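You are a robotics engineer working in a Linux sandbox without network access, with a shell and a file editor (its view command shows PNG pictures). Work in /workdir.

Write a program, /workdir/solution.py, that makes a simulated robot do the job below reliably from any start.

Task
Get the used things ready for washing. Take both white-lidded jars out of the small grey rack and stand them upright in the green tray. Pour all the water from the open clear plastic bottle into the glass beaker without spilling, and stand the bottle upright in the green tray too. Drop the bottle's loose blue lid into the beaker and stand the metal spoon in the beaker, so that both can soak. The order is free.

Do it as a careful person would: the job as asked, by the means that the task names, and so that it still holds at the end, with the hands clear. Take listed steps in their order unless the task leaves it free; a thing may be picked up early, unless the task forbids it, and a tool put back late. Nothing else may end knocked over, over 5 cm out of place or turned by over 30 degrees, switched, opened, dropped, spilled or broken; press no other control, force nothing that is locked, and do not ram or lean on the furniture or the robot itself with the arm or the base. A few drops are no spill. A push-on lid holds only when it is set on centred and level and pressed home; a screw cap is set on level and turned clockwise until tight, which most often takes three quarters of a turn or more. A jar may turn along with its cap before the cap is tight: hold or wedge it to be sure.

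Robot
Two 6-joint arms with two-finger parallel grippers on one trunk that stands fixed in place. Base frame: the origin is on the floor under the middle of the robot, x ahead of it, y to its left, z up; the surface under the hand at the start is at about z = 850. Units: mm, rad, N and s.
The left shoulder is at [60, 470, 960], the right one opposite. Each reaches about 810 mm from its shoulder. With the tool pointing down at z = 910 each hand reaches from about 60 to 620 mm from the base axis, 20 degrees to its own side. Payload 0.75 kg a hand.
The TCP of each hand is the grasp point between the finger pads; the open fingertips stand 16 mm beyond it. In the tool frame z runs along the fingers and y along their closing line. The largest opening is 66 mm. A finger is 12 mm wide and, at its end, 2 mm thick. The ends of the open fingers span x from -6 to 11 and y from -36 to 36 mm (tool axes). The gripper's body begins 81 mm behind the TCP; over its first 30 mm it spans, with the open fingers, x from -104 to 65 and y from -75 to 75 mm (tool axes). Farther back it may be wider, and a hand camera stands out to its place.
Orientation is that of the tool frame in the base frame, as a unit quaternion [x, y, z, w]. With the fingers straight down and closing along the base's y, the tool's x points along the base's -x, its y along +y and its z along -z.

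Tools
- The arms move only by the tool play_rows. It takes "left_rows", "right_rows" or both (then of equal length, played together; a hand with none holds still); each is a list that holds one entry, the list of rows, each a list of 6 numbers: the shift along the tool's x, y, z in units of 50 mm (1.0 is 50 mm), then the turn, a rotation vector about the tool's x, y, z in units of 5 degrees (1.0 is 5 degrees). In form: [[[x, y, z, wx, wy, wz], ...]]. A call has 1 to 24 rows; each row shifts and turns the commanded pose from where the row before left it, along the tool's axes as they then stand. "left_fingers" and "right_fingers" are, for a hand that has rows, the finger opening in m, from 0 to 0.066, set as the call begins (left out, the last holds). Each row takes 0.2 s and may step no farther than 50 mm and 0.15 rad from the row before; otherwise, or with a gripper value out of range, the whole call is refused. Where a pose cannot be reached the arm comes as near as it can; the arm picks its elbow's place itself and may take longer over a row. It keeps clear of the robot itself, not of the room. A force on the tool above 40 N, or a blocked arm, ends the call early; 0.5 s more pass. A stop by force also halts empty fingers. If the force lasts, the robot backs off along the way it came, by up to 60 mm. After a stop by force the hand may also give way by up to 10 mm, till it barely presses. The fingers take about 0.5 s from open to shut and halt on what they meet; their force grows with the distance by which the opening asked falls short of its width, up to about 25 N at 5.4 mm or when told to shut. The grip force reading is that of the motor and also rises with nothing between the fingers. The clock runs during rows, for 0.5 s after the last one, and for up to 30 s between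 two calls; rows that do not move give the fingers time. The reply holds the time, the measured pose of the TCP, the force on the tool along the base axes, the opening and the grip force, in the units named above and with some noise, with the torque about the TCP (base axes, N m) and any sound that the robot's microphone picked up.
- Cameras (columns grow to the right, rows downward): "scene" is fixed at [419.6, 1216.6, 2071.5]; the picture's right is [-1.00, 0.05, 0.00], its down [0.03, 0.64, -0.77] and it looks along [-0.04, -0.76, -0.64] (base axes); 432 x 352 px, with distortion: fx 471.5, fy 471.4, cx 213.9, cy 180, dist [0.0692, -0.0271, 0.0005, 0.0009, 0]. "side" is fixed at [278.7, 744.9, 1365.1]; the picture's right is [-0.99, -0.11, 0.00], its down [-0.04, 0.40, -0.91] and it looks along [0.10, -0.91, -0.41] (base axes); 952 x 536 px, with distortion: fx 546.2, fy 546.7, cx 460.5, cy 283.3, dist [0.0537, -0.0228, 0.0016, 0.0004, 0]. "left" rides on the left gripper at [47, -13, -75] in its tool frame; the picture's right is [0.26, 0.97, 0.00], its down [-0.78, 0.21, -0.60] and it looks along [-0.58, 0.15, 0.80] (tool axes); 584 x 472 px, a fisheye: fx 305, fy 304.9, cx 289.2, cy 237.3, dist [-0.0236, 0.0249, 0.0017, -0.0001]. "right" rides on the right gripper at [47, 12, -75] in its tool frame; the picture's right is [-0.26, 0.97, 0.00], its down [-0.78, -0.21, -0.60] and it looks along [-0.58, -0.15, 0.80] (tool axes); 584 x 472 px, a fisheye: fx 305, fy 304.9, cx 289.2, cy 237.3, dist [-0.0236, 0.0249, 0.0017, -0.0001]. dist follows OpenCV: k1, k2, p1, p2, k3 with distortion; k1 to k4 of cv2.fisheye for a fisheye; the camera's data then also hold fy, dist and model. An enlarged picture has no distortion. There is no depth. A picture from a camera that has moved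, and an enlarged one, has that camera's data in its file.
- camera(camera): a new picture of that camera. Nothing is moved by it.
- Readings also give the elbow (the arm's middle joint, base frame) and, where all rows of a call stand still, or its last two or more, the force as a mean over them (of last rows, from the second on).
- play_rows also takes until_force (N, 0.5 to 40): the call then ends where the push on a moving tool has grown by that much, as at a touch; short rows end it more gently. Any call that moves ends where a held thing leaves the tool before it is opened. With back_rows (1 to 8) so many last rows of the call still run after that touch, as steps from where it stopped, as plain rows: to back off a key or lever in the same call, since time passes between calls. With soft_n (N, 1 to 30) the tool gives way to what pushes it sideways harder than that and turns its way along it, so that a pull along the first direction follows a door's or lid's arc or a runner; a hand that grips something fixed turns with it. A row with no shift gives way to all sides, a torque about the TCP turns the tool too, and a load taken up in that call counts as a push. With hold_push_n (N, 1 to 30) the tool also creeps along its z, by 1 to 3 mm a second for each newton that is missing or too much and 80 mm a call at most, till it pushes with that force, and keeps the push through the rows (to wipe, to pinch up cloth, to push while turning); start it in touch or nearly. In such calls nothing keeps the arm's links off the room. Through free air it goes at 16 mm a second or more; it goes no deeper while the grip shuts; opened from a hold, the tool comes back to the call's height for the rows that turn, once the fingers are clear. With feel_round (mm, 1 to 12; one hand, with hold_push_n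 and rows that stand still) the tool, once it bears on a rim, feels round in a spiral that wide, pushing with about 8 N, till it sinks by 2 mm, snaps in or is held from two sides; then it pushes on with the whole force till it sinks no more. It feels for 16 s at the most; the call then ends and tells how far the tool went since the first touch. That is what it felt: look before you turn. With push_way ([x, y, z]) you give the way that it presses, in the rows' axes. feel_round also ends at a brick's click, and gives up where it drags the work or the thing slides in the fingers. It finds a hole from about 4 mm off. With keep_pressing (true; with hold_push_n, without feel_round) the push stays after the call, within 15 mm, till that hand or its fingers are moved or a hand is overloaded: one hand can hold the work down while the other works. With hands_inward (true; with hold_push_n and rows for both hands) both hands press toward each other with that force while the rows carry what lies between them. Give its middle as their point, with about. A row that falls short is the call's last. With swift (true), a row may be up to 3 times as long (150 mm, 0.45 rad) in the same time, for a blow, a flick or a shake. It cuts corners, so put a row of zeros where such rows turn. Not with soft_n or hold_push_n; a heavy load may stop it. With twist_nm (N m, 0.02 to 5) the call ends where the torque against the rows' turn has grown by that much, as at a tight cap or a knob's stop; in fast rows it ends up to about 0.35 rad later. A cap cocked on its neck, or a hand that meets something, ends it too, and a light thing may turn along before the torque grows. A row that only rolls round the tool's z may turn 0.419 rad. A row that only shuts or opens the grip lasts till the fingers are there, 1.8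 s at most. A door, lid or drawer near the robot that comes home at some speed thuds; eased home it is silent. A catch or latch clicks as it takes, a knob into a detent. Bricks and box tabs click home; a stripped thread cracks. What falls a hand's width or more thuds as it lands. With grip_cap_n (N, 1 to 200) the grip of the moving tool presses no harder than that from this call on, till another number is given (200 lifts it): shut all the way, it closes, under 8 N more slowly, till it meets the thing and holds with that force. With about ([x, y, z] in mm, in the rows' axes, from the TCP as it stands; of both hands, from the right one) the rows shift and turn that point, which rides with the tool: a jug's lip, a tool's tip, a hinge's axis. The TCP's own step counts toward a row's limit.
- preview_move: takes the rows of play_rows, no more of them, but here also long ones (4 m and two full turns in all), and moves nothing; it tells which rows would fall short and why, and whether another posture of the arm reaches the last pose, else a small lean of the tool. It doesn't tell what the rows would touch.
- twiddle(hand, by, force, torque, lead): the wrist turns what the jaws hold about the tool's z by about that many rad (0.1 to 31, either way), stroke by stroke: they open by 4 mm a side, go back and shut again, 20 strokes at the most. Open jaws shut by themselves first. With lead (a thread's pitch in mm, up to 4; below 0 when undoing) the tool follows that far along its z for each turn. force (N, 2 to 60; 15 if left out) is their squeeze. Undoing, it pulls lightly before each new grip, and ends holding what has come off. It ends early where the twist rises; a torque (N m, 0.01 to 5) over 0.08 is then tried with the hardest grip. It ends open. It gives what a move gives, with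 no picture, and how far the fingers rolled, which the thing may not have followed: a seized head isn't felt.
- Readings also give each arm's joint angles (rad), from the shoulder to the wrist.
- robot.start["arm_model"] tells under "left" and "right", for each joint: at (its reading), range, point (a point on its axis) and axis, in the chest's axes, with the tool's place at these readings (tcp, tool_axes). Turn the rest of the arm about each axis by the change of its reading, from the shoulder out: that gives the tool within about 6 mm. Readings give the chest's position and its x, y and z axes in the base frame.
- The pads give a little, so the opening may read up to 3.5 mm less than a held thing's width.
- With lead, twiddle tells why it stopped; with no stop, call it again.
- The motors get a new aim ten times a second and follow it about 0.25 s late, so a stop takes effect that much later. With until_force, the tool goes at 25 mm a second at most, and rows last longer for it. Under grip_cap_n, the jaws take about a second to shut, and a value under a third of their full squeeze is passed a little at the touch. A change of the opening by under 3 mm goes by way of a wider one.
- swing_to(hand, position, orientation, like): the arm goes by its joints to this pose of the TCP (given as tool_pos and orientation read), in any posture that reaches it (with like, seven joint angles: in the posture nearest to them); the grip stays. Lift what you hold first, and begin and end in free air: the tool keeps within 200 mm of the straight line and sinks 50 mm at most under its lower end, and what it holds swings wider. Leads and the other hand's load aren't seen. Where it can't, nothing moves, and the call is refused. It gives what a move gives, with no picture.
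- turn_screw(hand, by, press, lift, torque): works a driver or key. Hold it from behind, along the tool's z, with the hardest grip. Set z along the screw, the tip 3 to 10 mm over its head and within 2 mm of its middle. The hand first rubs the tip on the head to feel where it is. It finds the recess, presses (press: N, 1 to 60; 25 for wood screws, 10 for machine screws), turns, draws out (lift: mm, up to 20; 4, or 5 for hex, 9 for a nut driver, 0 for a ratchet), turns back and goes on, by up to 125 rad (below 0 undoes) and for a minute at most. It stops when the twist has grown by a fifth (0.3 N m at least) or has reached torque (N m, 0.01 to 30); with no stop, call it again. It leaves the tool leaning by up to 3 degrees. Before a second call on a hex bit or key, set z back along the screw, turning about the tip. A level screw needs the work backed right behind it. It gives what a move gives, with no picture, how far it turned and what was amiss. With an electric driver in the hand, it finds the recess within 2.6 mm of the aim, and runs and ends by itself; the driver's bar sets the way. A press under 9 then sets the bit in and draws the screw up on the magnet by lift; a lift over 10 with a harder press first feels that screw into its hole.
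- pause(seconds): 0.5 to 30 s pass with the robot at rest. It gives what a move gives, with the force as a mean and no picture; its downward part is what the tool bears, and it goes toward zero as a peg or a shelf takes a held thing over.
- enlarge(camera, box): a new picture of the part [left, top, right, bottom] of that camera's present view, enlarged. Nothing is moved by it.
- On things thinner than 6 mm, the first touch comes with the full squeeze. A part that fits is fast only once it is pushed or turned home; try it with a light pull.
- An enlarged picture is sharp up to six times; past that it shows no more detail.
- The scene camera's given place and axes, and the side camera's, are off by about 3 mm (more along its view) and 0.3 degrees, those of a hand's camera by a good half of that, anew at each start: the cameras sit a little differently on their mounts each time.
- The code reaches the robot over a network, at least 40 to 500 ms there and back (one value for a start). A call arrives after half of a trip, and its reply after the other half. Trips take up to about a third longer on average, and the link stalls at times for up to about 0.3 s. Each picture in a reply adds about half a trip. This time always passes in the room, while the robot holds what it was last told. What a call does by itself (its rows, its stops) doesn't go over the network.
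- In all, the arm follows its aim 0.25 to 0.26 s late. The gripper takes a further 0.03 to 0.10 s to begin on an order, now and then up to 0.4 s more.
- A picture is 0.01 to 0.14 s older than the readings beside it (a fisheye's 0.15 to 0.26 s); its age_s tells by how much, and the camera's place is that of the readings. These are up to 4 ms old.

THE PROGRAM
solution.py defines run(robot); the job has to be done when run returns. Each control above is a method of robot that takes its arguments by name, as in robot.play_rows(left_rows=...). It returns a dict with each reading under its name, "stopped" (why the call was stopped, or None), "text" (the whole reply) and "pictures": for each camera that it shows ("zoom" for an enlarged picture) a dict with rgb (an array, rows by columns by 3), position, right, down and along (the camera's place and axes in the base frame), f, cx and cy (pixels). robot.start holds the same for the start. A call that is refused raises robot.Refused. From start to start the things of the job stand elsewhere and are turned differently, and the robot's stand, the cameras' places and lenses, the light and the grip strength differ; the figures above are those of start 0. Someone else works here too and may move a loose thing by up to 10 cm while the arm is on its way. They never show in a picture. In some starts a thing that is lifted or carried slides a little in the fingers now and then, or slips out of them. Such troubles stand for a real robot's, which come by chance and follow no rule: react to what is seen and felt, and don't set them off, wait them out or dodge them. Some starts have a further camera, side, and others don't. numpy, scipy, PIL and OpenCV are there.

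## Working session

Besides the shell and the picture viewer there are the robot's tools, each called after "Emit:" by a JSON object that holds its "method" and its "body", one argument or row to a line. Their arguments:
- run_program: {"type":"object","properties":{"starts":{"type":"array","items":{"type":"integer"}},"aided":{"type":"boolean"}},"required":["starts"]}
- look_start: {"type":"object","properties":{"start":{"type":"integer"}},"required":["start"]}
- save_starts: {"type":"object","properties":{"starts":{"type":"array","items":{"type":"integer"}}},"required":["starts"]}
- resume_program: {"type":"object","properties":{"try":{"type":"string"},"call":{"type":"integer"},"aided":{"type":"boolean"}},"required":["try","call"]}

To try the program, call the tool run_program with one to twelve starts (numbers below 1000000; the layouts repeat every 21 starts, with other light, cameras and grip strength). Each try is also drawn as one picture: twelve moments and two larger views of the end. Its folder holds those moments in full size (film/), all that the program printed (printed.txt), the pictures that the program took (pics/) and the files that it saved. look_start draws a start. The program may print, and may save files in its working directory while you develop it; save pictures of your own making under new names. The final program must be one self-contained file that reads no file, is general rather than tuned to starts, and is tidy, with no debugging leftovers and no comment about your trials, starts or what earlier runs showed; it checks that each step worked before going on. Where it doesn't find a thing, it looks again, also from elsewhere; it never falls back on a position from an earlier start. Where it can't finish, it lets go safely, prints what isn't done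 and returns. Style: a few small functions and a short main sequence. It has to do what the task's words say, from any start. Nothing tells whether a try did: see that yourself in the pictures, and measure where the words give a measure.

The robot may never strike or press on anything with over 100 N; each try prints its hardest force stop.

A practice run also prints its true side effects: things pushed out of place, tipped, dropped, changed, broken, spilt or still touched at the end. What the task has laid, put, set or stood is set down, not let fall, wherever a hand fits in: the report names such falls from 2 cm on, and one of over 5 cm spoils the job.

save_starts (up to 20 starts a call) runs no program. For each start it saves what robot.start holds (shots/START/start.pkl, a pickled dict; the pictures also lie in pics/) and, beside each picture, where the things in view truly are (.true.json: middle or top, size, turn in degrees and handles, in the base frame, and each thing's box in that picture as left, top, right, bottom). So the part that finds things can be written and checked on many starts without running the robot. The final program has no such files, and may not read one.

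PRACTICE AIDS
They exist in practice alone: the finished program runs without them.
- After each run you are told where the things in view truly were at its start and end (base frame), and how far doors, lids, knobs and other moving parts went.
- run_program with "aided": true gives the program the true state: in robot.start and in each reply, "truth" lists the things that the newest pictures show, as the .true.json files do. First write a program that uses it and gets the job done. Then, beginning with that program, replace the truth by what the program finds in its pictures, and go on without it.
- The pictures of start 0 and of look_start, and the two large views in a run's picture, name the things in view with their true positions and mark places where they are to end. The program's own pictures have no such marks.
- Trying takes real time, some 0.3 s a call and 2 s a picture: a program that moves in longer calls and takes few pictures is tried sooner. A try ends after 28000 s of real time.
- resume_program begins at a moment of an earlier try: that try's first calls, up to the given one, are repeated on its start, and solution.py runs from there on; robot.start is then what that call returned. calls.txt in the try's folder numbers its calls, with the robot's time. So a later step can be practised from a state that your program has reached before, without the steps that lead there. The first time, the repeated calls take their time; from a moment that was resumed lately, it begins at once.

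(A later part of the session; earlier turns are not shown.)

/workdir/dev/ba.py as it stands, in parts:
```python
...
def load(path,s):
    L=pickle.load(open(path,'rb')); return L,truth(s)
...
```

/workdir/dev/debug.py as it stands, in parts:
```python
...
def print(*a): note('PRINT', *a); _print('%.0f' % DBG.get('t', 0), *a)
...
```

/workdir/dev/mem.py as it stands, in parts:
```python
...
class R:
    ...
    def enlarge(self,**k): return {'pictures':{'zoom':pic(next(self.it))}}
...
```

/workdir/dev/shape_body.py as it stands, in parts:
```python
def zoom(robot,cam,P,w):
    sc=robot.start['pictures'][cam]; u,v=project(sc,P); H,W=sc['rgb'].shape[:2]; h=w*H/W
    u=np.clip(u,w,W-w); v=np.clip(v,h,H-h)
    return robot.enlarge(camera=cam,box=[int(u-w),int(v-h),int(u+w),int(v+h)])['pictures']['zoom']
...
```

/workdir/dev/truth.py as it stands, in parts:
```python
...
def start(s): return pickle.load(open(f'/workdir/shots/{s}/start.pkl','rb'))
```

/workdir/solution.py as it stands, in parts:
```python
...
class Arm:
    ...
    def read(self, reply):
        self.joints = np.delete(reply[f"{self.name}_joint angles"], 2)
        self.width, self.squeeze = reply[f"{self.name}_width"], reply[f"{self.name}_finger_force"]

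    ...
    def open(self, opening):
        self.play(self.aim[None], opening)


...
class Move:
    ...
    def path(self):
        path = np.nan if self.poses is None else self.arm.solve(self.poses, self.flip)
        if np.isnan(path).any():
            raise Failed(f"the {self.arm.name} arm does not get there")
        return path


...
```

View /workdir/dev/out.png

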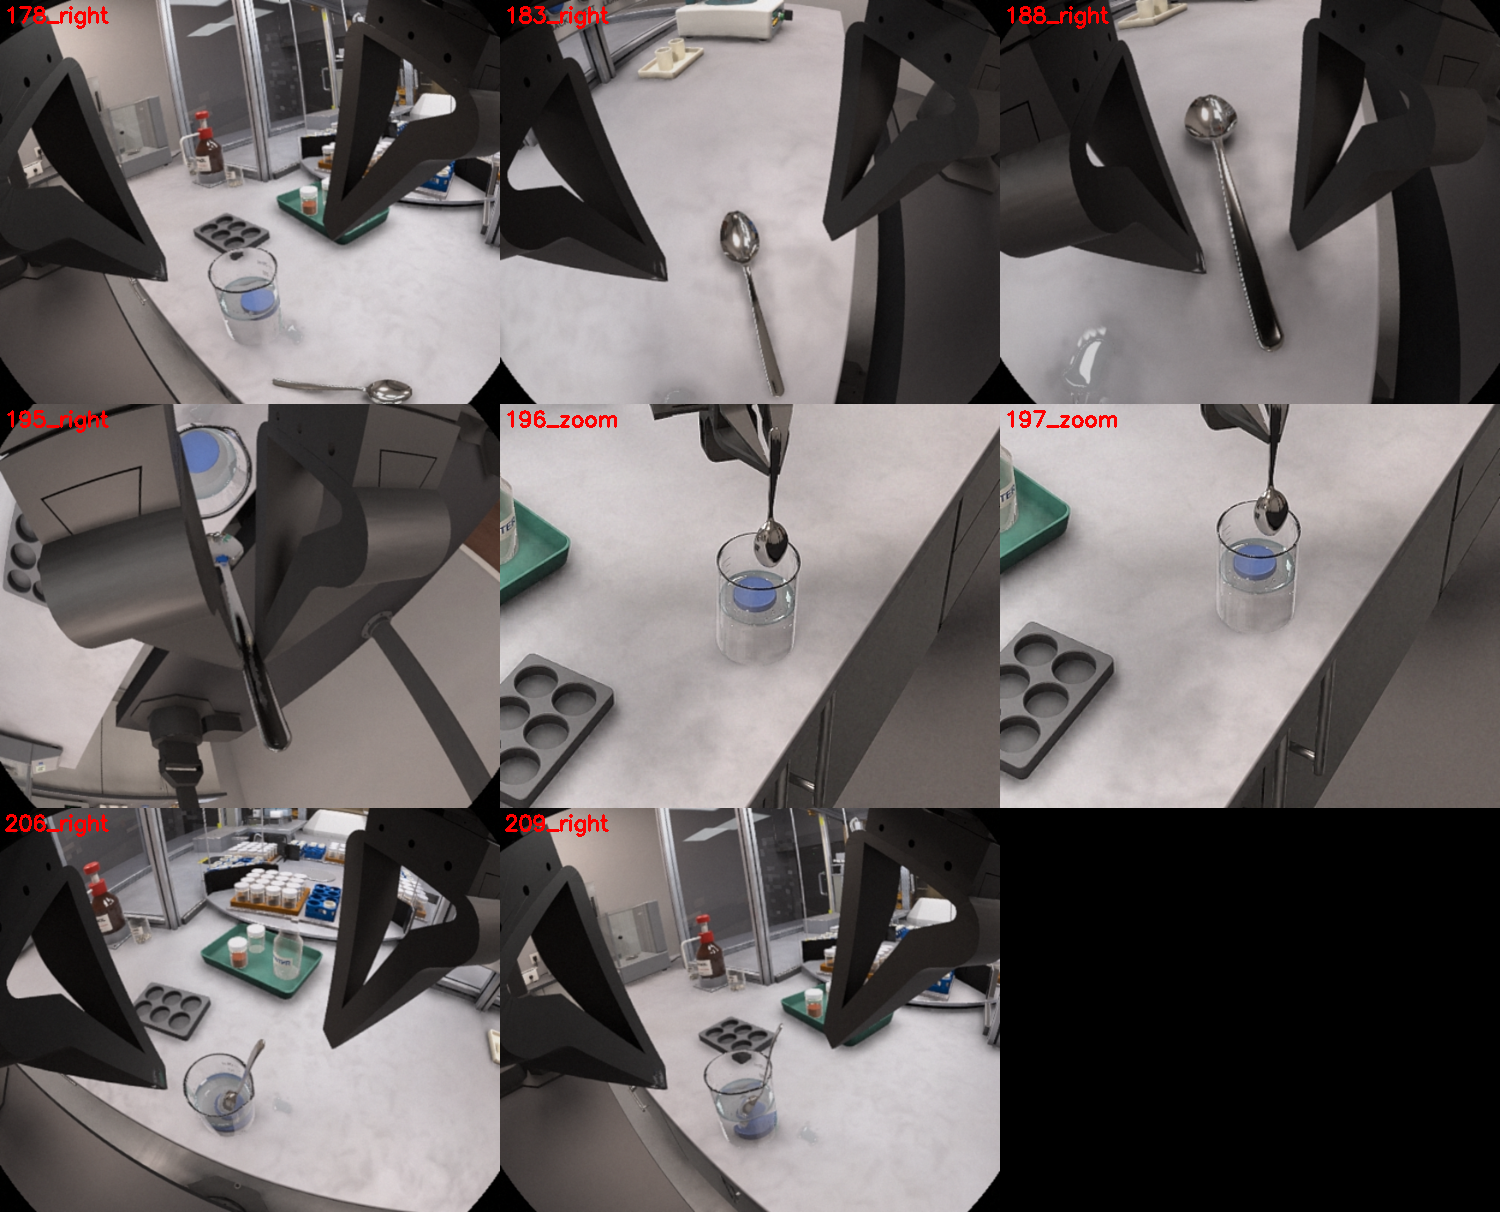

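View /workdir/dev/ends0.png

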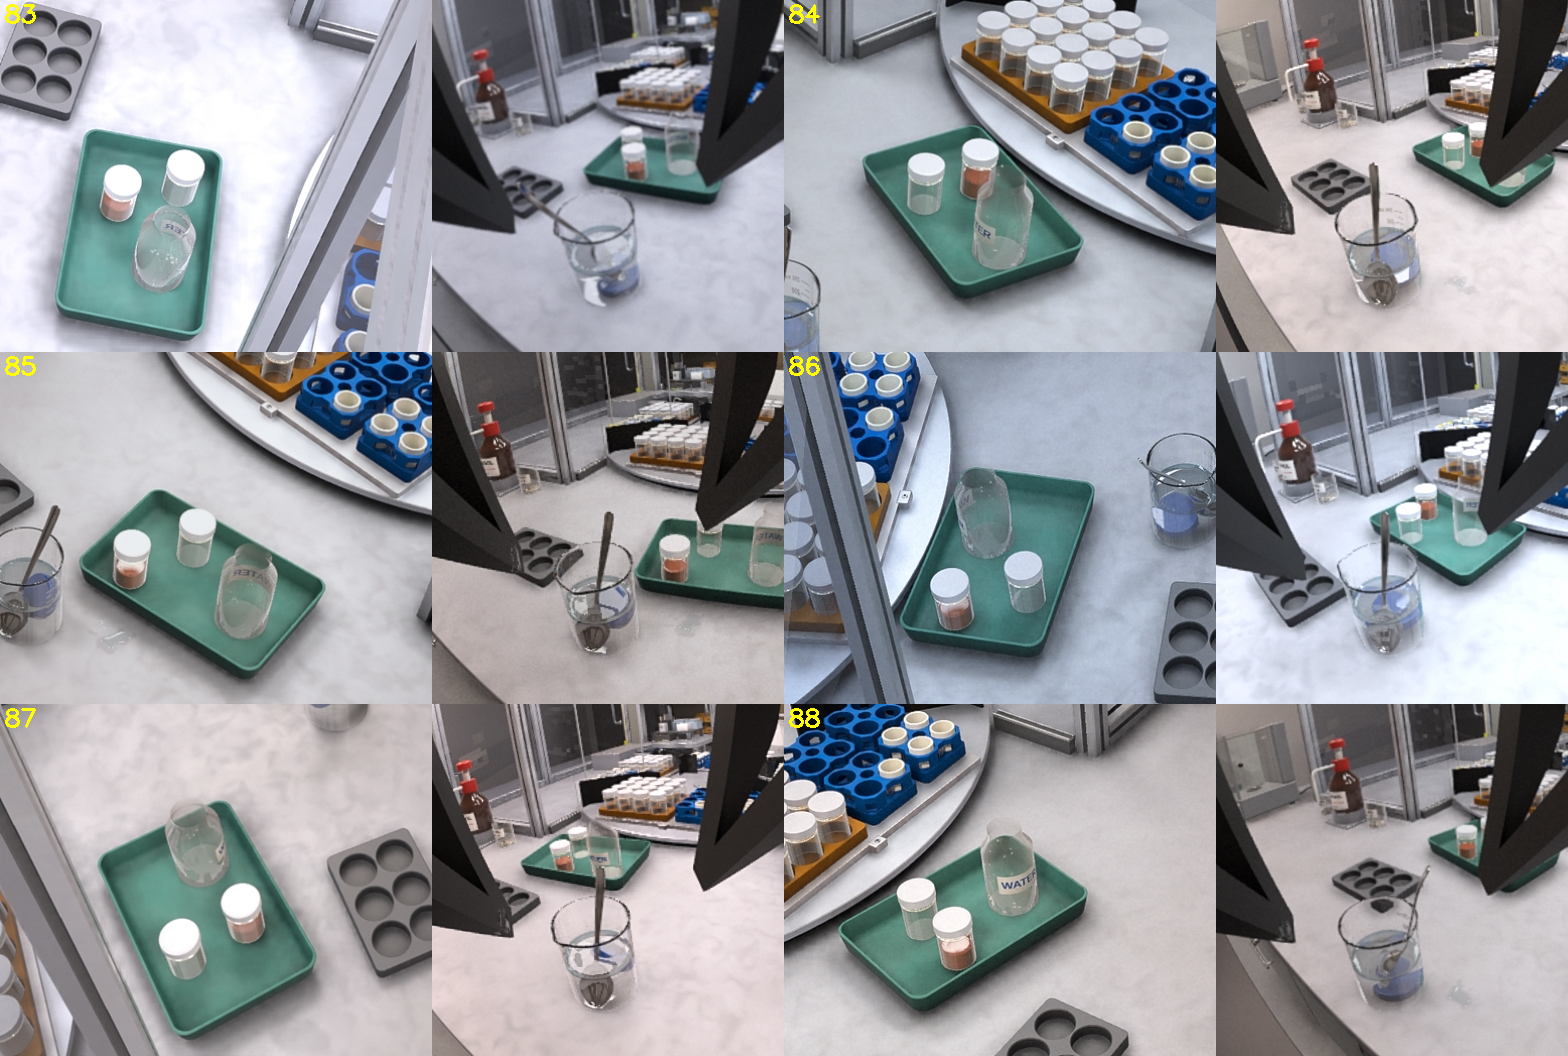

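View /workdir/dev/ends1.png

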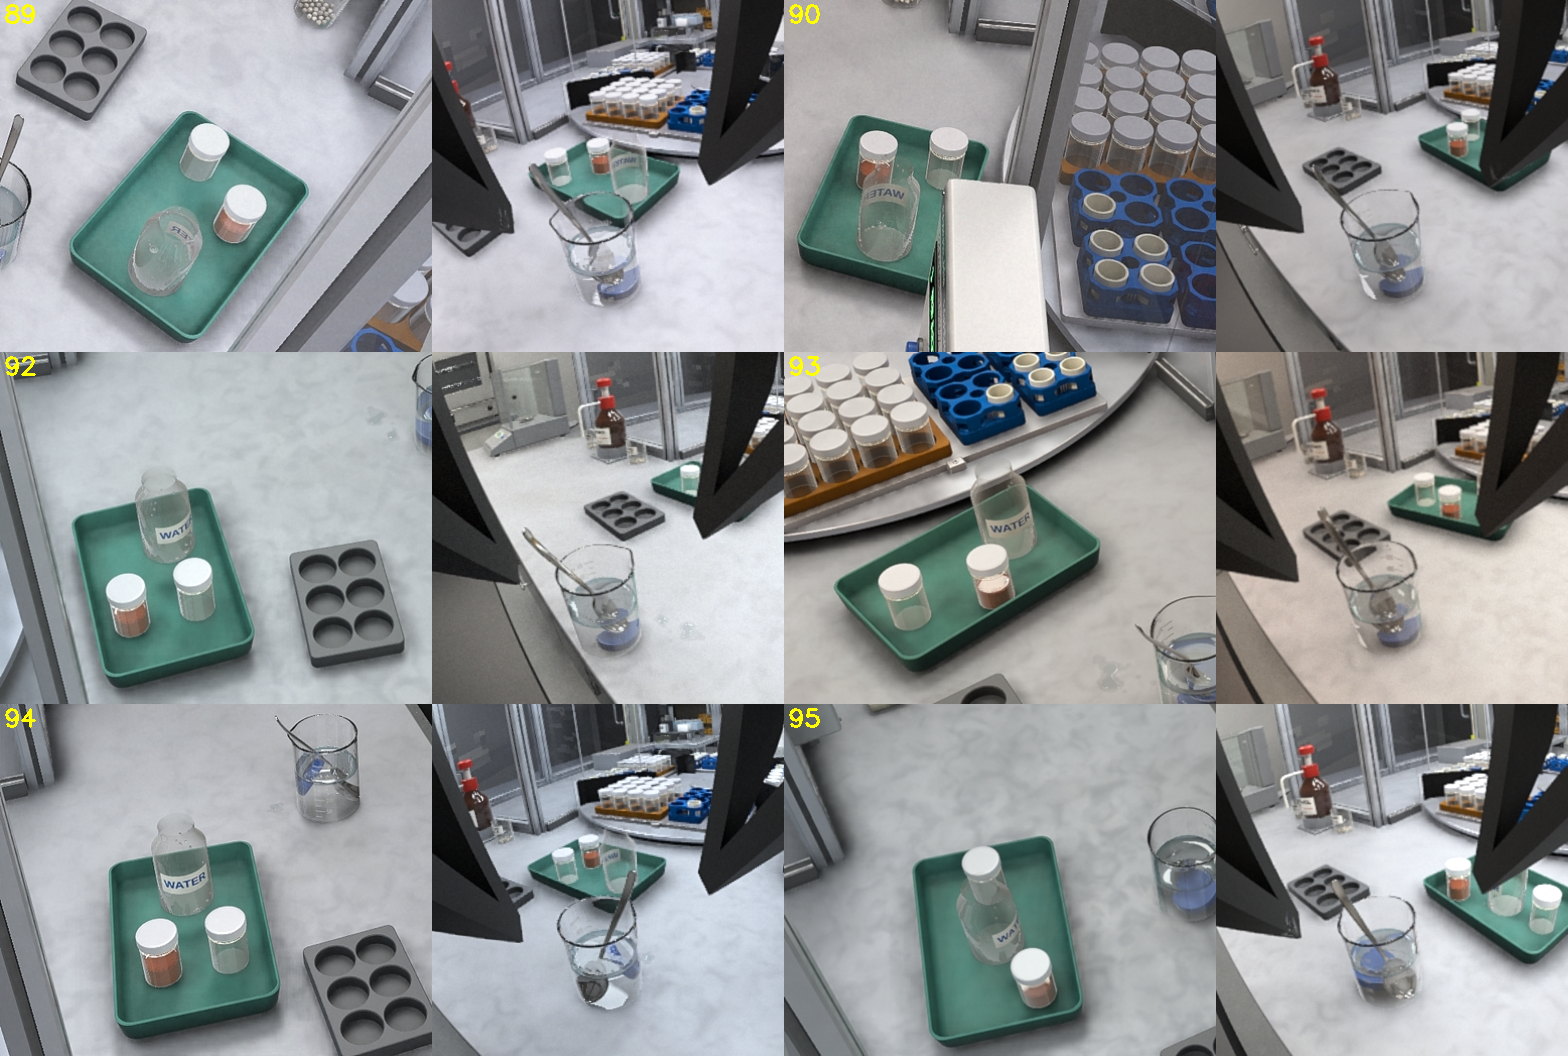

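```bash
cd /workdir/dev && cat mkprobe.py probe_tail.py debug.py tr.sh
```

```text
import pickle,glob,sys,numpy as np
s=pickle.load(open('/workdir/shots/%s/start.pkl'%sys.argv[1],'rb'))
for c in s['pictures'].values(): c.pop('rgb')
def plain(x):
    if isinstance(x,dict): return {k:plain(v) for k,v in x.items()}
    return x.tolist() if isinstance(x,np.ndarray) else x
src=''.join(open(f).read() for f in sorted(glob.glob('p[1-4]_*.py')))
open('../solution.py','w').write(src+'START=%r\n'%pickle.dumps(plain(s)).hex()+open('probe_tail.py').read())

import pickle
np.set_printoptions(suppress=True, precision=1, linewidth=200)
def trace(*a): pass
class Wrap:
    def __init__(s, r):
        s._r = r; s.start = pickle.loads(bytes.fromhex(START)); s.start['pictures'] = {n: dict(c) for n, c in s.start['pictures'].items()}
    def __getattr__(s, n): return getattr(s._r, n)
def run(robot):
    arm = Arm(Wrap(robot), 'right'); arm.read(robot.start); arm.aim = arm.joints
    def show(tag):
        r = robot.enlarge(camera='side', box=[300, 170, 520, 330]); t = [t for t in r.get('truth', []) if t['name'] == 'rinse water bottle']
        P = arm.pose()
        print(tag, 'w', arm.width, 'F', arm.squeeze, 'tcp', origin(P), t and (t[0]['centre'], t[0]['tilt'], (t[0]['centre'] - origin(P)) @ P[:3, :3]))
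    show('lifted')
    a, b = arm.joints, np.array([0.792, -0.012, 1.752, -0.559, 1.091, 0.951])
    for k in [2, 4, 6, 8, *range(9, 20)]:
        stop = arm.play((a + (b - a) * k / 24)[None]); show(f'{k} {stop}')
        if stop or arm.width < 5: break


# ---- practice only
import pickle, time, traceback
np.set_printoptions(suppress=True, linewidth=250, precision=1)
LOG = dict(events=[], calls=[]); DBG = {}
TN = {'tray': ['jar tray'], 'beaker': ['lab beaker'], 'lid': ['water bottle lid'], 'bottle': ['rinse water bottle'], 'spoon': ['powder spoon'],
      'first jar': ['slurry jar', 'sample jar'], 'second jar': ['slurry jar', 'sample jar']}
TRUE = {}
def note(*a):
    LOG.setdefault('lines', []).append('%5.1f ' % DBG.get('t', 0) + ' '.join(str(x) for x in a))
class Rec:
    def __init__(self, robot): self._r = robot; self.start = robot.start; self.Refused = robot.Refused; LOG['start'] = robot.start
    def __getattr__(self, name):
        def call(**k):
            r = getattr(self._r, name)(**k); DBG['t'] = r.get('t', DBG.get('t')); DBG['n'] = DBG.get('n', 0) + 1
            LOG['calls'].append((name, k, r))
            if 't' in r: DBG['last'] = r
            if r.get('stopped'): note('STOP call', DBG['n'], name, r['stopped'])
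            for line in r['text'].split('\n'):
                if 'sound' in line.lower() or 'heard' in line.lower(): note('SOUND', line[:200])
            for t in r.get('truth') or []:
                if t['name'] in sum(TN.values(), []) and t.get('centre', t.get('top'))[0] < 720:
                    c = np.array(t.get('centre', t.get('top')))
                    if t['name'] in TRUE and length((c - TRUE[t['name']][0])[:2]) > 2.5 and c[2] < 905: note('  TRUE moved call', DBG['n'], t['name'], TRUE[t['name']][0], '->', c, 'tilt', t.get('tilt'))
                    TRUE[t['name']] = c, t
            W = DBG.get('world')
            for arm in (W.arms if W and 't' in r else []):
                if arm.held:
                    q = np.delete(r[arm.name + '_joint angles'], 2); P = arm.pose(q) @ inverse(arm.grip); mid = placed(P, np.array([[0, 0, {'spoon': 7, 'lid': 5.5, 'bottle': 47}.get(arm.held.name, 24)]]))[0]
                    xs = [x for x in r.get('truth') or [] if x['name'] in TN[arm.held.name] and x['centre'][0] < 720]
                    if xs:
                        x = min(xs, key=lambda x: length(x['centre'] - mid)); d = (x['centre'] - DBG.get('off', 0) - mid) @ arm.pose(q)[:3, :3]; dt = x.get('tilt', 0) - np.arccos(P[2, 2].clip(-1, 1)) / DEG
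                        old = DBG.get('inhand')
                        if old is None or old[0] is not arm.held or length(d - old[1]) > 4 or abs(dt - old[2]) > 5:
                            note('     in hand', arm.held.name, 'call', DBG['n'], d, 'tilt off %.0f' % dt, 'w', r[arm.name + '_width'], 'z', x['centre'][2]); DBG['inhand'] = arm.held, d, dt
            return r
        return call
def trace(tag, *a):
    W = DBG.get('world')
    if tag == 'world': DBG['world'] = a[0]
    elif tag in ('  see', '  seek') and a[1] > -9:
        t, sc, P, view = a
        off = '' if t.pose is None else 'lat %.1f dep %.1f' % (length(np.cross(origin(P - view.frame), origin(t.pose - view.frame))) / view.away(P), view.away(P) - view.away(t.pose))
        note(tag, t.name, '%.2f' % sc, 'd%.0f' % view.away(P), off, origin(P) if tag == '  seek' else '')
        LOG['events'].append((tag, DBG['n'], t.name, sc, P, view.frame.copy()))
    elif tag == 'plan':
        t, cost, m, g = a; note('plan', t.name, m.arm.name, 'cost %.1f' % cost, 'pitch %.0f' % (np.arcsin(-g[2, 2]) / DEG), 'h %.0f' % g[2, 3], 'flip', m.flip)
    elif tag in ('reach', 'grasp', 'stand', 'pour', 'drop', 'dip'):
        t, arm, q = a; E = inverse(arm.pose(q)) @ arm.pose()
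        note(tag, t.name, 'call', DBG['n'], 'at', origin(arm.pose(q)), 'miss', origin(arm.pose() - arm.pose(q)), 'rot %.1f' % (length(rotation_vector(E)) / DEG), 'w', arm.width, 'F', DBG['last'][arm.name + '_contact_force'], 'q', q)
        LOG['events'].append((tag, DBG['n'], t.name, arm.name, arm.pose(), arm.grip))
        if tag != 'reach' and SHOTS and 'side' in W.robot.start['pictures']:
            cam = W.robot.start['pictures']['side']; c = to_pixels(cam, placed(inverse(camera_frame(cam)), origin(arm.pose())[None] - 30 * Z))[0]
            h = 150 * cam['f'] / length(origin(arm.pose()) - cam['position']); c = np.clip(c, [h * 1.4, h * 0.8], np.array(cam['rgb'].shape[1::-1]) - [h * 1.4 + 1, h * 0.8 + 1])
            r = W.robot.enlarge(camera='side', box=[int(v) for v in (c[0] - h * 1.4, c[1] - h * 0.8, c[0] + h * 1.4, c[1] + h * 0.8)])
            LOG['events'].append(('shot', DBG['n'], tag + ' ' + t.name))
    else: note(tag, *a)
_search = search
def search(view, kind, *a, **k):
    out = _search(view, kind, *a, **k)
    if kind is SPOON_CLOSE_UP: note('  close call', DBG['n'], '%.2f' % out[1], origin(out[0] - a[0]))
    return out
_look = Map.look
def look(self, arm, *a, **k):
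    note('look', arm.name, 'call', DBG['n'] + 2, origin(arm.pose()), 'held', arm.held and arm.held.name)
    out = _look(self, arm, *a, **k)
    LOG['events'].append(('look', DBG['n'], arm.name, self.view.frame.copy(), {t.name: t.pose for t in self.things}, arm.held and arm.held.name, arm.grip, [t.name for t in out]))
    offs = [TRUE[TN[t.name][0]][0][:2] - origin(t.pose)[:2] for t in self.standing() if t.name in ('tray', 'beaker', 'lid', 'bottle', 'spoon') and TN[t.name][0] in TRUE]
    if offs: DBG['off'] = np.r_[np.median(offs, 0), 0]
    note('  errors', arm.errors[:6] / DEG, arm.errors[6:])
    return out
Map.look = look
_run = run
_print = print
def print(*a): note('PRINT', *a); _print('%.0f' % DBG.get('t', 0), *a)
def run(robot):
    t0 = time.time()
    try: _run(Rec(robot))
    except Exception: _print(traceback.format_exc())
    _print('robot time %.0f, real %.0f, calls %d' % (DBG.get('t', 0), time.time() - t0, DBG['n']))
    open('trace.txt', 'w').write('\n'.join(LOG.get('lines', [])))
    pickle.dump(LOG, open('log.pkl', 'wb'))
#!/bin/sh
# concise trace
for r in "$@"; do echo "== $r"; grep -v -e '   see ' -e '   errors' -e ' look ' -e 'trouble$' /workdir/runs/$r/trace.txt | awk '!s[$0]++' | sed -e 's/ q \[.*//' -e 's/  */ /g' | cut -c1-170; done
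```

```bash
cd /workdir/dev && cat > probe2.py <<'E'
import numpy as np
def run(robot):
    for cam in ('scene', 'side'):
        c = CAMS[cam]; p = np.array(POINT) - c['position']; u = c['cx'] + c['f'] * (p @ c['right']) / (p @ c['along']); v = c['cy'] + c['f'] * (p @ c['down']) / (p @ c['along']); h = 150 * c['f'] / np.linalg.norm(p)
        r = robot.enlarge(camera=cam, box=[int(u - 1.25 * h), int(v - h), int(u + 1.25 * h), int(v + h)])
    print({k: robot.start[k] for k in ('t', 'right_tool_pos', 'right_contact_force', 'right_width')})
    print([(t['name'], t['centre'], t.get('tilt')) for t in r.get('truth', []) if t['name'] in ('lab beaker', 'powder spoon', 'rinse water bottle', 'water bottle lid')])
E
python3 - <<'E'
import json
R='/workdir/runs/021_start88/pics/'
C={n:{k:v for k,v in json.load(open(R+'000_%s.json'%n)).items() if k in('position','right','down','along','f','cx','cy')} for n in('scene','side')}
open('/workdir/solution.py','w').write('CAMS=%r\nPOINT=[335,-75,915]\n'%C+open('/workdir/dev/probe2.py').read())
E
head -c 600 ../solution.py
```

```text
CAMS={'scene': {'position': [-40.6, 656.7, 1657.4], 'right': [-0.8609, -0.5087, 0.0], 'down': [-0.3153, 0.5335, -0.7848], 'along': [0.3992, -0.6757, -0.6197], 'f': 468.9, 'cx': 213.9, 'cy': 180.0}, 'side': {'position': [403.9, 949.8, 1373.4], 'right': [-0.9985, 0.055, 0.0], 'down': [0.0166, 0.301, -0.9535], 'along': [-0.0524, -0.9521, -0.3014], 'f': 746.2, 'cx': 460.5, 'cy': 283.3}}
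POINT=[335,-75,915]
import numpy as np
def run(robot):
    for cam in ('scene', 'side'):
        c = CAMS[cam]; p = np.array(POINT) - c['position']; u = c['cx'] + c['f'] * (p @ c['right']) / (p @ c['along']); v = c
```

Emit:
{"method": "resume_program", "body": {
  "try": "021_start88",
  "call": 37,
  "aided": true
}}

```text
start 88: the program ran to its end; ended at 92 s after 2 calls; force stops 0; side effects: water bottle tipped; water bottle is still touched; picture: runs/022_start88/film.png
truly, at the start (base frame, mm): rinse water bottle middle [525.0, -202.0, 897.0], turned -112.0 degrees; lab beaker middle [310.0, -52.0, 897.0], turned 94.0 degrees; jar tray top [596.0, 31.0, 854.0], turned -105.0 degrees; slurry jar middle [401.0, 180.0, 878.0], turned -90.0 degrees; sample jar middle [401.0, 100.0, 878.0], turned -50.0 degrees; water bottle lid middle [320.0, 40.0, 855.0], turned -90.0 degrees; powder spoon middle [301.0, -184.0, 857.0], turned -62.0 degrees; ethanol pump middle [595.0, 450.0, 1046.0], slid to -0.0 (shut 0.0, open 20.0); jar lid middle [401.0, 100.0, 901.0], turned -50.0 degrees; ethanol dispenser middle [571.0, 450.0, 936.0], turned -90.0 degrees; jar lid middle [401.0, 180.0, 901.0], turned -90.0 degrees; lab balance side door middle [490.0, 829.0, 1042.0], slid to 0.0 (shut 0.0, open 108.0); grit pot middle [600.0, 575.0, 880.0], turned -90.0 degrees
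truly, at the end (base frame, mm): rinse water bottle middle [338.0, -99.0, 984.0], turned -116.0 degrees; lab beaker middle [310.0, -52.0, 897.0], turned 94.0 degrees; jar tray top [596.0, 31.0, 854.0], turned -105.0 degrees; slurry jar middle [401.0, 180.0, 878.0], turned -90.0 degrees; sample jar middle [401.0, 100.0, 878.0], turned -50.0 degrees; water bottle lid middle [320.0, 40.0, 855.0], turned -90.0 degrees; powder spoon middle [301.0, -184.0, 857.0], turned -62.0 degrees; jar lid middle [401.0, 100.0, 901.0], turned -50.0 degrees; transfer rack middle [420.0, 140.0, 858.0], turned -90.0 degrees; jar lid middle [401.0, 180.0, 901.0], turned -90.0 degrees; jar tray middle [596.0, 31.0, 864.0], turned -105.0 degrees; back button middle [602.0, -375.0, 1018.0], slid to -0.0 (shut 0.0, open 4.0); lab balance tare button middle [372.0, 870.0, 911.0], slid to -0.0 (shut 0.0, open 2.0); next button middle [602.0, -430.0, 1018.0], slid to -0.0 (shut 0.0, open 4.0); lab balance side door middle [490.0, 829.0, 1042.0], slid to 0.0 (shut 0.0, open 108.0); crucible middle [775.0, -73.0, 905.0], turned -53.0 degrees
truly, parts that move: ethanol pump slides from 0 (shut) to 20 (open) mm: -0 at the start, -0 to -0 on the way, -0 at the end; lab balance side door slides from 0 (shut) to 108 (open) mm: 0 at the start, 0 to 0 on the way, 0 at the end; lab balance tare button slides from 0 (shut) to 2 (open) mm: -0 at the start, -0 to -0 on the way, -0 at the end; mixer start button slides from 0 (shut) to 4 (open) mm: -0 at the start, -0 to -0 on the way, -0 at the end; mixer time dial turns from 0 (shut) to 90 (open) degrees: 0 at the start, 0 to 0 on the way, 0 at the end; back button slides from 0 (shut) to 4 (open) mm: -0 at the start, -0 to -0 on the way, -0 at the end;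 next button slides from 0 (shut) to 4 (open) mm: -0 at the start, -0 to -0 on the way, -0 at the end; cell light switch turns from 0 (shut) to 90 (open) degrees: 90 at the start, 90 to 90 on the way, 90 at the end
{'t': 91.7, 'right_tool_pos': [339.5, -113.7, 971.3], 'right_contact_force': [-6.6, -15.0, -4.3], 'right_width': 49.0}
[('rinse water bottle', [338.0, -99.0, 984.0], 60), ('lab beaker', [310.0, -52.0, 897.0], 0), ('water bottle lid', [320.0, 40.0, 855.0], 0), ('powder spoon', [301.0, -184.0, 857.0], 0)]
```

Emit:
{"method": "resume_program", "body": {
  "try": "021_start88",
  "call": 40,
  "aided": true
}}

```text
start 88: the program ran to its end; ended at 102 s after 2 calls; force stops 0; side effects: water bottle tipped; water bottle is still touched; picture: runs/023_start88/film.png
truly, at the start (base frame, mm): rinse water bottle middle [525.0, -202.0, 897.0], turned -112.0 degrees; lab beaker middle [310.0, -52.0, 897.0], turned 94.0 degrees; jar tray top [596.0, 31.0, 854.0], turned -105.0 degrees; slurry jar middle [401.0, 180.0, 878.0], turned -90.0 degrees; sample jar middle [401.0, 100.0, 878.0], turned -50.0 degrees; water bottle lid middle [320.0, 40.0, 855.0], turned -90.0 degrees; powder spoon middle [301.0, -184.0, 857.0], turned -62.0 degrees; ethanol pump middle [595.0, 450.0, 1046.0], slid to -0.0 (shut 0.0, open 20.0); jar lid middle [401.0, 100.0, 901.0], turned -50.0 degrees; ethanol dispenser middle [571.0, 450.0, 936.0], turned -90.0 degrees; jar lid middle [401.0, 180.0, 901.0], turned -90.0 degrees; lab balance side door middle [490.0, 829.0, 1042.0], slid to 0.0 (shut 0.0, open 108.0); grit pot middle [600.0, 575.0, 880.0], turned -90.0 degrees
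truly, at the end (base frame, mm): rinse water bottle middle [327.0, -75.0, 1008.0], turned 167.0 degrees; lab beaker middle [310.0, -52.0, 897.0], turned 94.0 degrees; jar tray top [596.0, 31.0, 854.0], turned -105.0 degrees; slurry jar middle [401.0, 180.0, 878.0], turned -90.0 degrees; sample jar middle [401.0, 100.0, 878.0], turned -50.0 degrees; water bottle lid middle [320.0, 40.0, 855.0], turned -90.0 degrees; powder spoon middle [301.0, -184.0, 857.0], turned -62.0 degrees; jar lid middle [401.0, 100.0, 901.0], turned -50.0 degrees; transfer rack middle [420.0, 140.0, 858.0], turned -90.0 degrees; jar lid middle [401.0, 180.0, 901.0], turned -90.0 degrees; jar tray middle [596.0, 31.0, 864.0], turned -105.0 degrees; lab balance tare button middle [372.0, 870.0, 911.0], slid to -0.0 (shut 0.0, open 2.0); back button middle [602.0, -375.0, 1018.0], slid to -0.0 (shut 0.0, open 4.0); lab balance side door middle [490.0, 829.0, 1042.0], slid to 0.0 (shut 0.0, open 108.0); next button middle [602.0, -430.0, 1018.0], slid to -0.0 (shut 0.0, open 4.0)
truly, parts that move: ethanol pump slides from 0 (shut) to 20 (open) mm: -0 at the start, -0 to -0 on the way, -0 at the end; lab balance side door slides from 0 (shut) to 108 (open) mm: 0 at the start, 0 to 0 on the way, 0 at the end; back button slides from 0 (shut) to 4 (open) mm: -0 at the start, -0 to -0 on the way, -0 at the end; lab balance tare button slides from 0 (shut) to 2 (open) mm: -0 at the start, -0 to -0 on the way, -0 at the end; next button slides from 0 (shut) to 4 (open) mm: -0 at the start, -0 to -0 on the way, -0 at the end
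{'t': 101.7, 'right_tool_pos': [336.6, -99.5, 997.6], 'right_contact_force': [-3.1, -14.7, 2.7], 'right_width': 48.7}
[('rinse water bottle', [327.0, -75.0, 1008.0], 135), ('lab beaker', [310.0, -52.0, 897.0], 0), ('water bottle lid', [320.0, 40.0, 855.0], 0), ('powder spoon', [301.0, -184.0, 857.0], 0)]
```

Emit:
{"method": "resume_program", "body": {
  "try": "021_start88",
  "call": 42,
  "aided": true
}}

```text
start 88: the program ran to its end; ended at 111 s after 2 calls; force stops 0; side effects: water bottle is still touched; picture: runs/024_start88/film.png
truly, at the start (base frame, mm): rinse water bottle middle [525.0, -202.0, 897.0], turned -112.0 degrees; lab beaker middle [310.0, -52.0, 897.0], turned 94.0 degrees; jar tray top [596.0, 31.0, 854.0], turned -105.0 degrees; slurry jar middle [401.0, 180.0, 878.0], turned -90.0 degrees; sample jar middle [401.0, 100.0, 878.0], turned -50.0 degrees; water bottle lid middle [320.0, 40.0, 855.0], turned -90.0 degrees; powder spoon middle [301.0, -184.0, 857.0], turned -62.0 degrees; ethanol pump middle [595.0, 450.0, 1046.0], slid to -0.0 (shut 0.0, open 20.0); jar lid middle [401.0, 100.0, 901.0], turned -50.0 degrees; ethanol dispenser middle [571.0, 450.0, 936.0], turned -90.0 degrees; jar lid middle [401.0, 180.0, 901.0], turned -90.0 degrees; lab balance side door middle [490.0, 829.0, 1042.0], slid to 0.0 (shut 0.0, open 108.0); grit pot middle [600.0, 575.0, 880.0], turned -90.0 degrees
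truly, at the end (base frame, mm): rinse water bottle middle [361.0, -136.0, 946.0], turned -97.0 degrees; lab beaker middle [310.0, -52.0, 897.0], turned 94.0 degrees; jar tray top [596.0, 31.0, 854.0], turned -105.0 degrees; slurry jar middle [401.0, 180.0, 878.0], turned -90.0 degrees; sample jar middle [401.0, 100.0, 878.0], turned -50.0 degrees; water bottle lid middle [320.0, 40.0, 855.0], turned -90.0 degrees; powder spoon middle [301.0, -184.0, 857.0], turned -62.0 degrees; jar lid middle [401.0, 100.0, 901.0], turned -50.0 degrees; transfer rack middle [420.0, 140.0, 858.0], turned -90.0 degrees; jar tray middle [596.0, 31.0, 864.0], turned -105.0 degrees; jar lid middle [401.0, 180.0, 901.0], turned -90.0 degrees; back button middle [602.0, -375.0, 1018.0], slid to -0.0 (shut 0.0, open 4.0); lab balance tare button middle [372.0, 870.0, 911.0], slid to -0.0 (shut 0.0, open 2.0); next button middle [602.0, -430.0, 1018.0], slid to -0.0 (shut 0.0, open 4.0); crucible middle [533.0, -495.0, 872.0], turned -90.0 degrees; crucible middle [776.0, -122.0, 905.0], turned -16.0 degrees
truly, parts that move: ethanol pump slides from 0 (shut) to 20 (open) mm: -0 at the start, -0 to -0 on the way, -0 at the end; lab balance side door slides from 0 (shut) to 108 (open) mm: 0 at the start, 0 to 0 on the way, 0 at the end; back button slides from 0 (shut) to 4 (open) mm: -0 at the start, -0 to -0 on the way, -0 at the end; lab balance tare button slides from 0 (shut) to 2 (open) mm: -0 at the start, -0 to -0 on the way, -0 at the end; next button slides from 0 (shut) to 4 (open) mm: -0 at the start, -0 to -0 on the way, -0 at the end
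{'t': 110.8, 'right_tool_pos': [375.5, -143.1, 946.6], 'right_contact_force': [-0.7, 2.0, 4.6], 'right_width': 48.7}
[('rinse water bottle', [361.0, -136.0, 946.0], 0), ('lab beaker', [310.0, -52.0, 897.0], 0), ('water bottle lid', [320.0, 40.0, 855.0], 0), ('powder spoon', [301.0, -184.0, 857.0], 0)]
```

```bash
cd /workdir/dev && cat > pz.py <<'E'
import sys,cv2,glob,numpy as np
rows=[]
for r in sys.argv[1:]:
    fs=sorted(glob.glob('/workdir/runs/%s/pics/*zoom.png'%r))[-2:]
    ims=[cv2.imread(f) for f in fs]; ims=[cv2.resize(i,(520,416),interpolation=cv2.INTER_CUBIC) for i in ims]
    cv2.putText(ims[0],r,(4,22),0,0.7,(0,0,255),2); rows.append(np.vstack(ims))
cv2.imwrite('out.png',np.hstack(rows))
E
python3 pz.py 022_start88 023_start88 024_start88
```

```text
(no output)
```

View /workdir/dev/out.png

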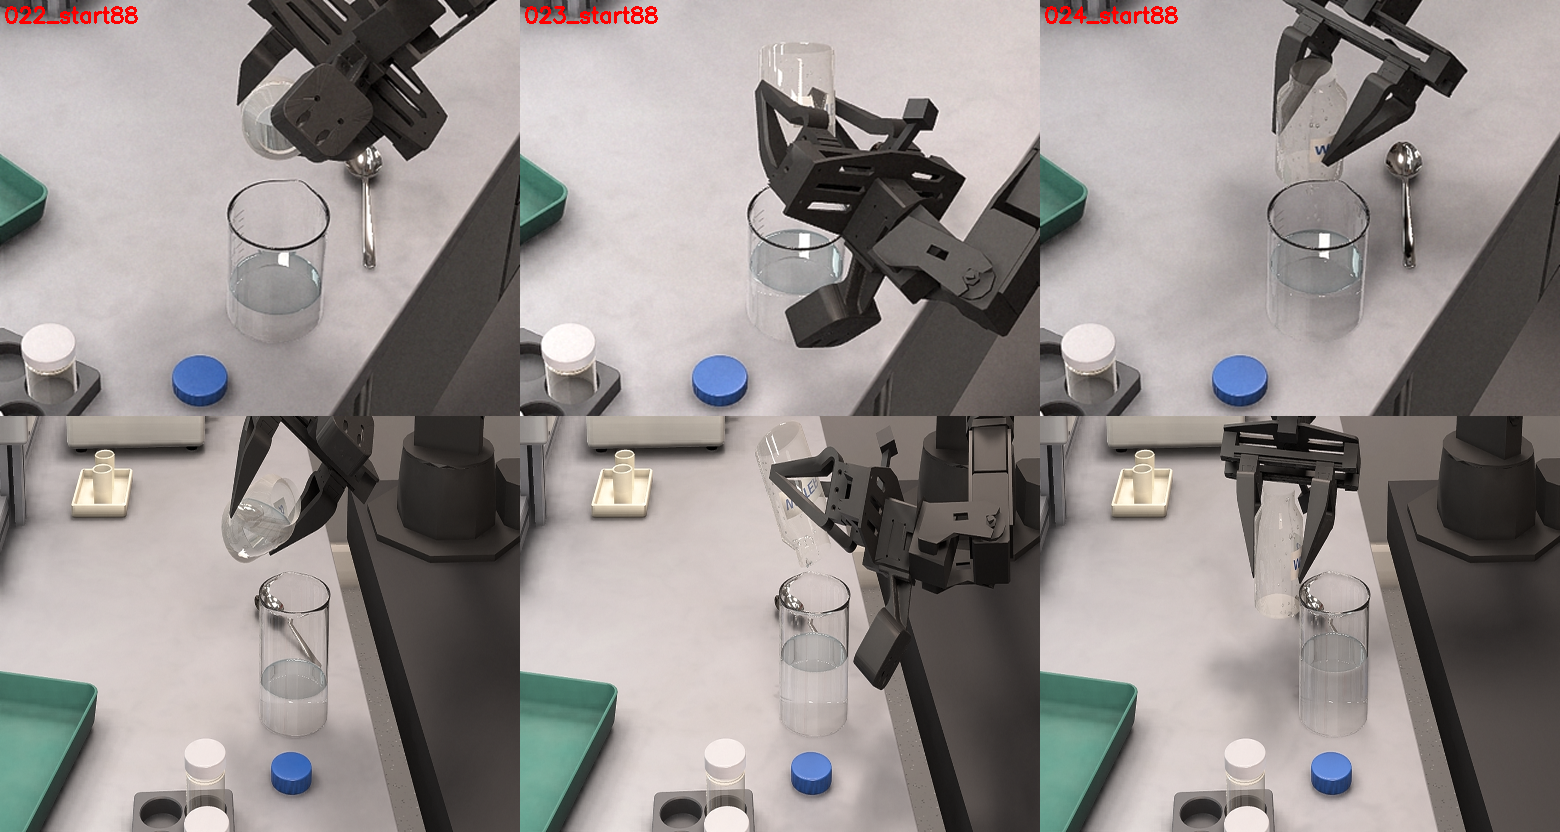

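```bash
cd /workdir/dev && grep -n -B8 -A6 'pause' /workdir/runs/021_start85/calls.txt | awk '{print $1,$2,$4}' | sed 's/^[0-9]*[-:]//' | sed -n '20,62p' | paste - - - - - -; ls /workdir/runs/021_start85/pics | head -8 | tr '\n' ' '
cat > mkp2.py <<'E'
import json,sys,os
R='/workdir/runs/%s/pics/'%sys.argv[1]
C={n:{k:v for k,v in json.load(open(R+'000_%s.json'%n)).items() if k in('position','right','down','along','f','cx','cy')} for n in('scene','side') if os.path.exists(R+'000_%s.json'%n)}
open('/workdir/solution.py','w').write('CAMS=%r\nPOINT=%s\n'%(C,sys.argv[2])+open('/workdir/dev/probe2.py').read().replace("('scene', 'side')","(list(CAMS)*2)[:2]"))
E
python3 mkp2.py 021_start85 '[440,-30,890]'
```

```text
29 73.1 play_rows	30 75.5 play_rows	31 77.0 play_rows	32 78.9 play_rows	33 82.7 play_rows	34 83.8 pause
35 83.8 camera	36 84.1 enlarge	37 84.2 enlarge	38 84.3 enlarge	39 84.4 enlarge	40 89.1 play_rows
41 94.5 play_rows	42 95.3 play_rows	43 98.8 pause	44 104.2 play_rows	45 106.7 play_rows	46 111.7 play_rows
47 112.8 pause	48 112.8 camera	49 120.3 play_rows	50 121.3 pause	51 121.4 camera	52 127.0 play_rows
53 128.1 pause	54 128.1 camera	55 128.3 enlarge	56 128.4 enlarge	57 128.4 enlarge	58 128.5 enlarge
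59 131.6 play_rows	60 132.4 play_rows	61 133.8 play_rows	62 136.1 play_rows	63 136.9 play_rows	64 137.9 pause
65 138.0 camera	66 144.9 play_rows	67 149.1 play_rows	68 149.8 swing_to	69 155.3 play_rows	70 158.1 play_rows
71 159.1 pause					
000_left.json 000_left.png 000_right.json 000_right.png 000_scene.json 000_scene.png 000_side.json 000_side.png 
```

Emit:
{"method": "resume_program", "body": {
  "try": "021_start85",
  "call": 40,
  "aided": true
}}

```text
start 85: the program ran to its end; ended at 89 s after 2 calls; force stops 0; side effects: water bottle tipped; water bottle is still touched; picture: runs/025_start85/film.png
truly, at the start (base frame, mm): rinse water bottle middle [538.0, -228.0, 897.0], turned -179.0 degrees; lab beaker middle [407.0, 11.0, 897.0], turned 14.0 degrees; jar tray top [563.0, -72.0, 854.0], turned -79.0 degrees; slurry jar middle [451.0, 230.0, 878.0], turned -90.0 degrees; sample jar middle [451.0, 150.0, 878.0], turned -50.0 degrees; water bottle lid middle [370.0, 90.0, 855.0], turned -90.0 degrees; powder spoon middle [384.0, -237.0, 857.0], turned 124.0 degrees; emergency stop button middle [630.0, -490.0, 1093.0], slid to 0.0 (shut 0.0, open 8.0); ethanol pump middle [645.0, 500.0, 1046.0], slid to -0.0 (shut 0.0, open 20.0); cell power switch middle [648.0, -490.0, 1016.0], turned to 90.0 degrees (shut 0.0, open 90.0); cell light switch middle [647.0, -435.0, 1016.0], turned to 90.0 degrees (shut 0.0, open 90.0); jar lid middle [451.0, 230.0, 901.0], turned -90.0 degrees; mixer hood middle [550.0, -695.0, 977.0], turned to -0.0 degrees (shut 0.0, open 80.0); next button middle [652.0, -380.0, 1018.0], slid to -0.0 (shut 0.0, open 4.0); mixer cup middle [550.0, -695.0, 940.0], turned to -0.0 degrees (shut 0.0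, open 360.0); crucible middle [583.0, -490.0, 872.0], turned -53.0 degrees
truly, at the end (base frame, mm): rinse water bottle middle [451.0, -36.0, 985.0], turned -157.0 degrees; lab beaker middle [407.0, 11.0, 897.0], turned 14.0 degrees; jar tray top [563.0, -72.0, 854.0], turned -79.0 degrees; slurry jar middle [451.0, 230.0, 878.0], turned -90.0 degrees; sample jar middle [451.0, 150.0, 878.0], turned -50.0 degrees; water bottle lid middle [370.0, 90.0, 855.0], turned -90.0 degrees; powder spoon middle [384.0, -237.0, 857.0], turned 124.0 degrees; jar tray middle [563.0, -72.0, 864.0], turned -79.0 degrees; jar lid middle [451.0, 150.0, 901.0], turned -50.0 degrees; transfer rack middle [470.0, 190.0, 858.0], turned -90.0 degrees; jar lid middle [451.0, 230.0, 901.0], turned -90.0 degrees; back button middle [652.0, -325.0, 1018.0], slid to -0.0 (shut 0.0, open 4.0); crucible middle [825.0, -23.0, 905.0], turned -53.0 degrees; crucible middle [826.0, -72.0, 905.0], turned -16.0 degrees; jar lid middle [822.0, 73.0, 934.0], turned 170.0 degrees; crucible middle [827.0, -109.0, 905.0], turned 58.0 degrees
truly, parts that move: emergency stop button slides from 0 (shut) to 8 (open) mm: 0 at the start, 0 to 0 on the way, 0 at the end; ethanol pump slides from 0 (shut) to 20 (open) mm: -0 at the start, -0 to -0 on the way, -0 at the end; cell power switch turns from 0 (shut) to 90 (open) degrees: 90 at the start, 90 to 90 on the way, 90 at the end; cell light switch turns from 0 (shut) to 90 (open) degrees: 90 at the start, 90 to 90 on the way, 90 at the end; mixer hood turns from 0 (shut) to 80 (open) degrees: -0 at the start, -0 to -0 on the way, -0 at the end; next button slides from 0 (shut) to 4 (open) mm: -0 at the start, -0 to -0 on the way, -0 at the end; mixer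 cup turns from 0 (shut) to 360 (open) degrees: -0 at the start, -0 to -0 on the way, -0 at the end; mixer time dial turns from 0 (shut) to 90 (open) degrees: 0 at the start, 0 to 0 on the way, 0 at the end
{'t': 89.1, 'right_tool_pos': [455.9, -43.2, 978.7], 'right_contact_force': [-7.6, -11.5, -2.7], 'right_width': 48.7}
[('rinse water bottle', [451.0, -36.0, 985.0], 60), ('lab beaker', [407.0, 11.0, 897.0], 0), ('water bottle lid', [370.0, 90.0, 855.0], 0), ('powder spoon', [384.0, -237.0, 857.0], 0)]
```

Emit:
{"method": "resume_program", "body": {
  "try": "021_start85",
  "call": 43,
  "aided": true
}}

```text
start 85: the program ran to its end; ended at 99 s after 2 calls; force stops 0; side effects: water bottle tipped; water bottle is still touched; picture: runs/026_start85/film.png
truly, at the start (base frame, mm): rinse water bottle middle [538.0, -228.0, 897.0], turned -179.0 degrees; lab beaker middle [407.0, 11.0, 897.0], turned 14.0 degrees; jar tray top [563.0, -72.0, 854.0], turned -79.0 degrees; slurry jar middle [451.0, 230.0, 878.0], turned -90.0 degrees; sample jar middle [451.0, 150.0, 878.0], turned -50.0 degrees; water bottle lid middle [370.0, 90.0, 855.0], turned -90.0 degrees; powder spoon middle [384.0, -237.0, 857.0], turned 124.0 degrees; emergency stop button middle [630.0, -490.0, 1093.0], slid to 0.0 (shut 0.0, open 8.0); ethanol pump middle [645.0, 500.0, 1046.0], slid to -0.0 (shut 0.0, open 20.0); cell power switch middle [648.0, -490.0, 1016.0], turned to 90.0 degrees (shut 0.0, open 90.0); cell light switch middle [647.0, -435.0, 1016.0], turned to 90.0 degrees (shut 0.0, open 90.0); jar lid middle [451.0, 230.0, 901.0], turned -90.0 degrees; mixer hood middle [550.0, -695.0, 977.0], turned to -0.0 degrees (shut 0.0, open 80.0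); next button middle [652.0, -380.0, 1018.0], slid to -0.0 (shut 0.0, open 4.0); mixer cup middle [550.0, -695.0, 940.0], turned to -0.0 degrees (shut 0.0, open 360.0); crucible middle [583.0, -490.0, 872.0], turned -53.0 degrees
truly, at the end (base frame, mm): rinse water bottle middle [431.0, -15.0, 1012.0], turned -113.0 degrees; lab beaker middle [407.0, 11.0, 897.0], turned 14.0 degrees; jar tray top [563.0, -72.0, 854.0], turned -79.0 degrees; slurry jar middle [451.0, 230.0, 878.0], turned -90.0 degrees; sample jar middle [451.0, 150.0, 878.0], turned -50.0 degrees; water bottle lid middle [370.0, 90.0, 855.0], turned -90.0 degrees; powder spoon middle [384.0, -237.0, 857.0], turned 124.0 degrees; jar lid middle [451.0, 150.0, 901.0], turned -50.0 degrees; jar tray middle [563.0, -72.0, 864.0], turned -79.0 degrees; transfer rack middle [470.0, 190.0, 858.0], turned -90.0 degrees; jar lid middle [451.0, 230.0, 901.0], turned -90.0 degrees; back button middle [652.0, -325.0, 1018.0], slid to -0.0 (shut 0.0, open 4.0); jar lid middle [822.0, 73.0, 934.0], turned 170.0 degrees; crucible middle [825.0, -23.0, 905.0], turned -53.0 degrees; crucible middle [826.0, -72.0, 905.0], turned -16.0 degrees; jar lid middle [822.0, 112.0, 934.0], turned 80.0 degrees
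truly, parts that move: emergency stop button slides from 0 (shut) to 8 (open) mm: 0 at the start, 0 to 0 on the way, 0 at the end; ethanol pump slides from 0 (shut) to 20 (open) mm: -0 at the start, -0 to -0 on the way, -0 at the end; cell power switch turns from 0 (shut) to 90 (open) degrees: 90 at the start, 90 to 90 on the way, 90 at the end; cell light switch turns from 0 (shut) to 90 (open) degrees: 90 at the start, 90 to 90 on the way, 90 at the end; mixer hood turns from 0 (shut) to 80 (open) degrees: -0 at the start, -0 to -0 on the way, -0 at the end; next button slides from 0 (shut) to 4 (open) mm: -0 at the start, -0 to -0 on the way, -0 at the end; mixer cup turns from 0 (shut) to 360 (open) degrees: -0 at the start, -0 to -0 on the way, -0 at the end; back button slides from 0 (shut) to 4 (open) mm: -0 at the start, -0 to -0 on the way, -0 at the end
{'t': 98.8, 'right_tool_pos': [442.1, -28.0, 1008.6], 'right_contact_force': [-2.5, -7.6, 3.2], 'right_width': 48.4}
[('rinse water bottle', [431.0, -15.0, 1012.0], 135), ('lab beaker', [407.0, 11.0, 897.0], 0), ('water bottle lid', [370.0, 90.0, 855.0], 0), ('powder spoon', [384.0, -237.0, 857.0], 0)]
```

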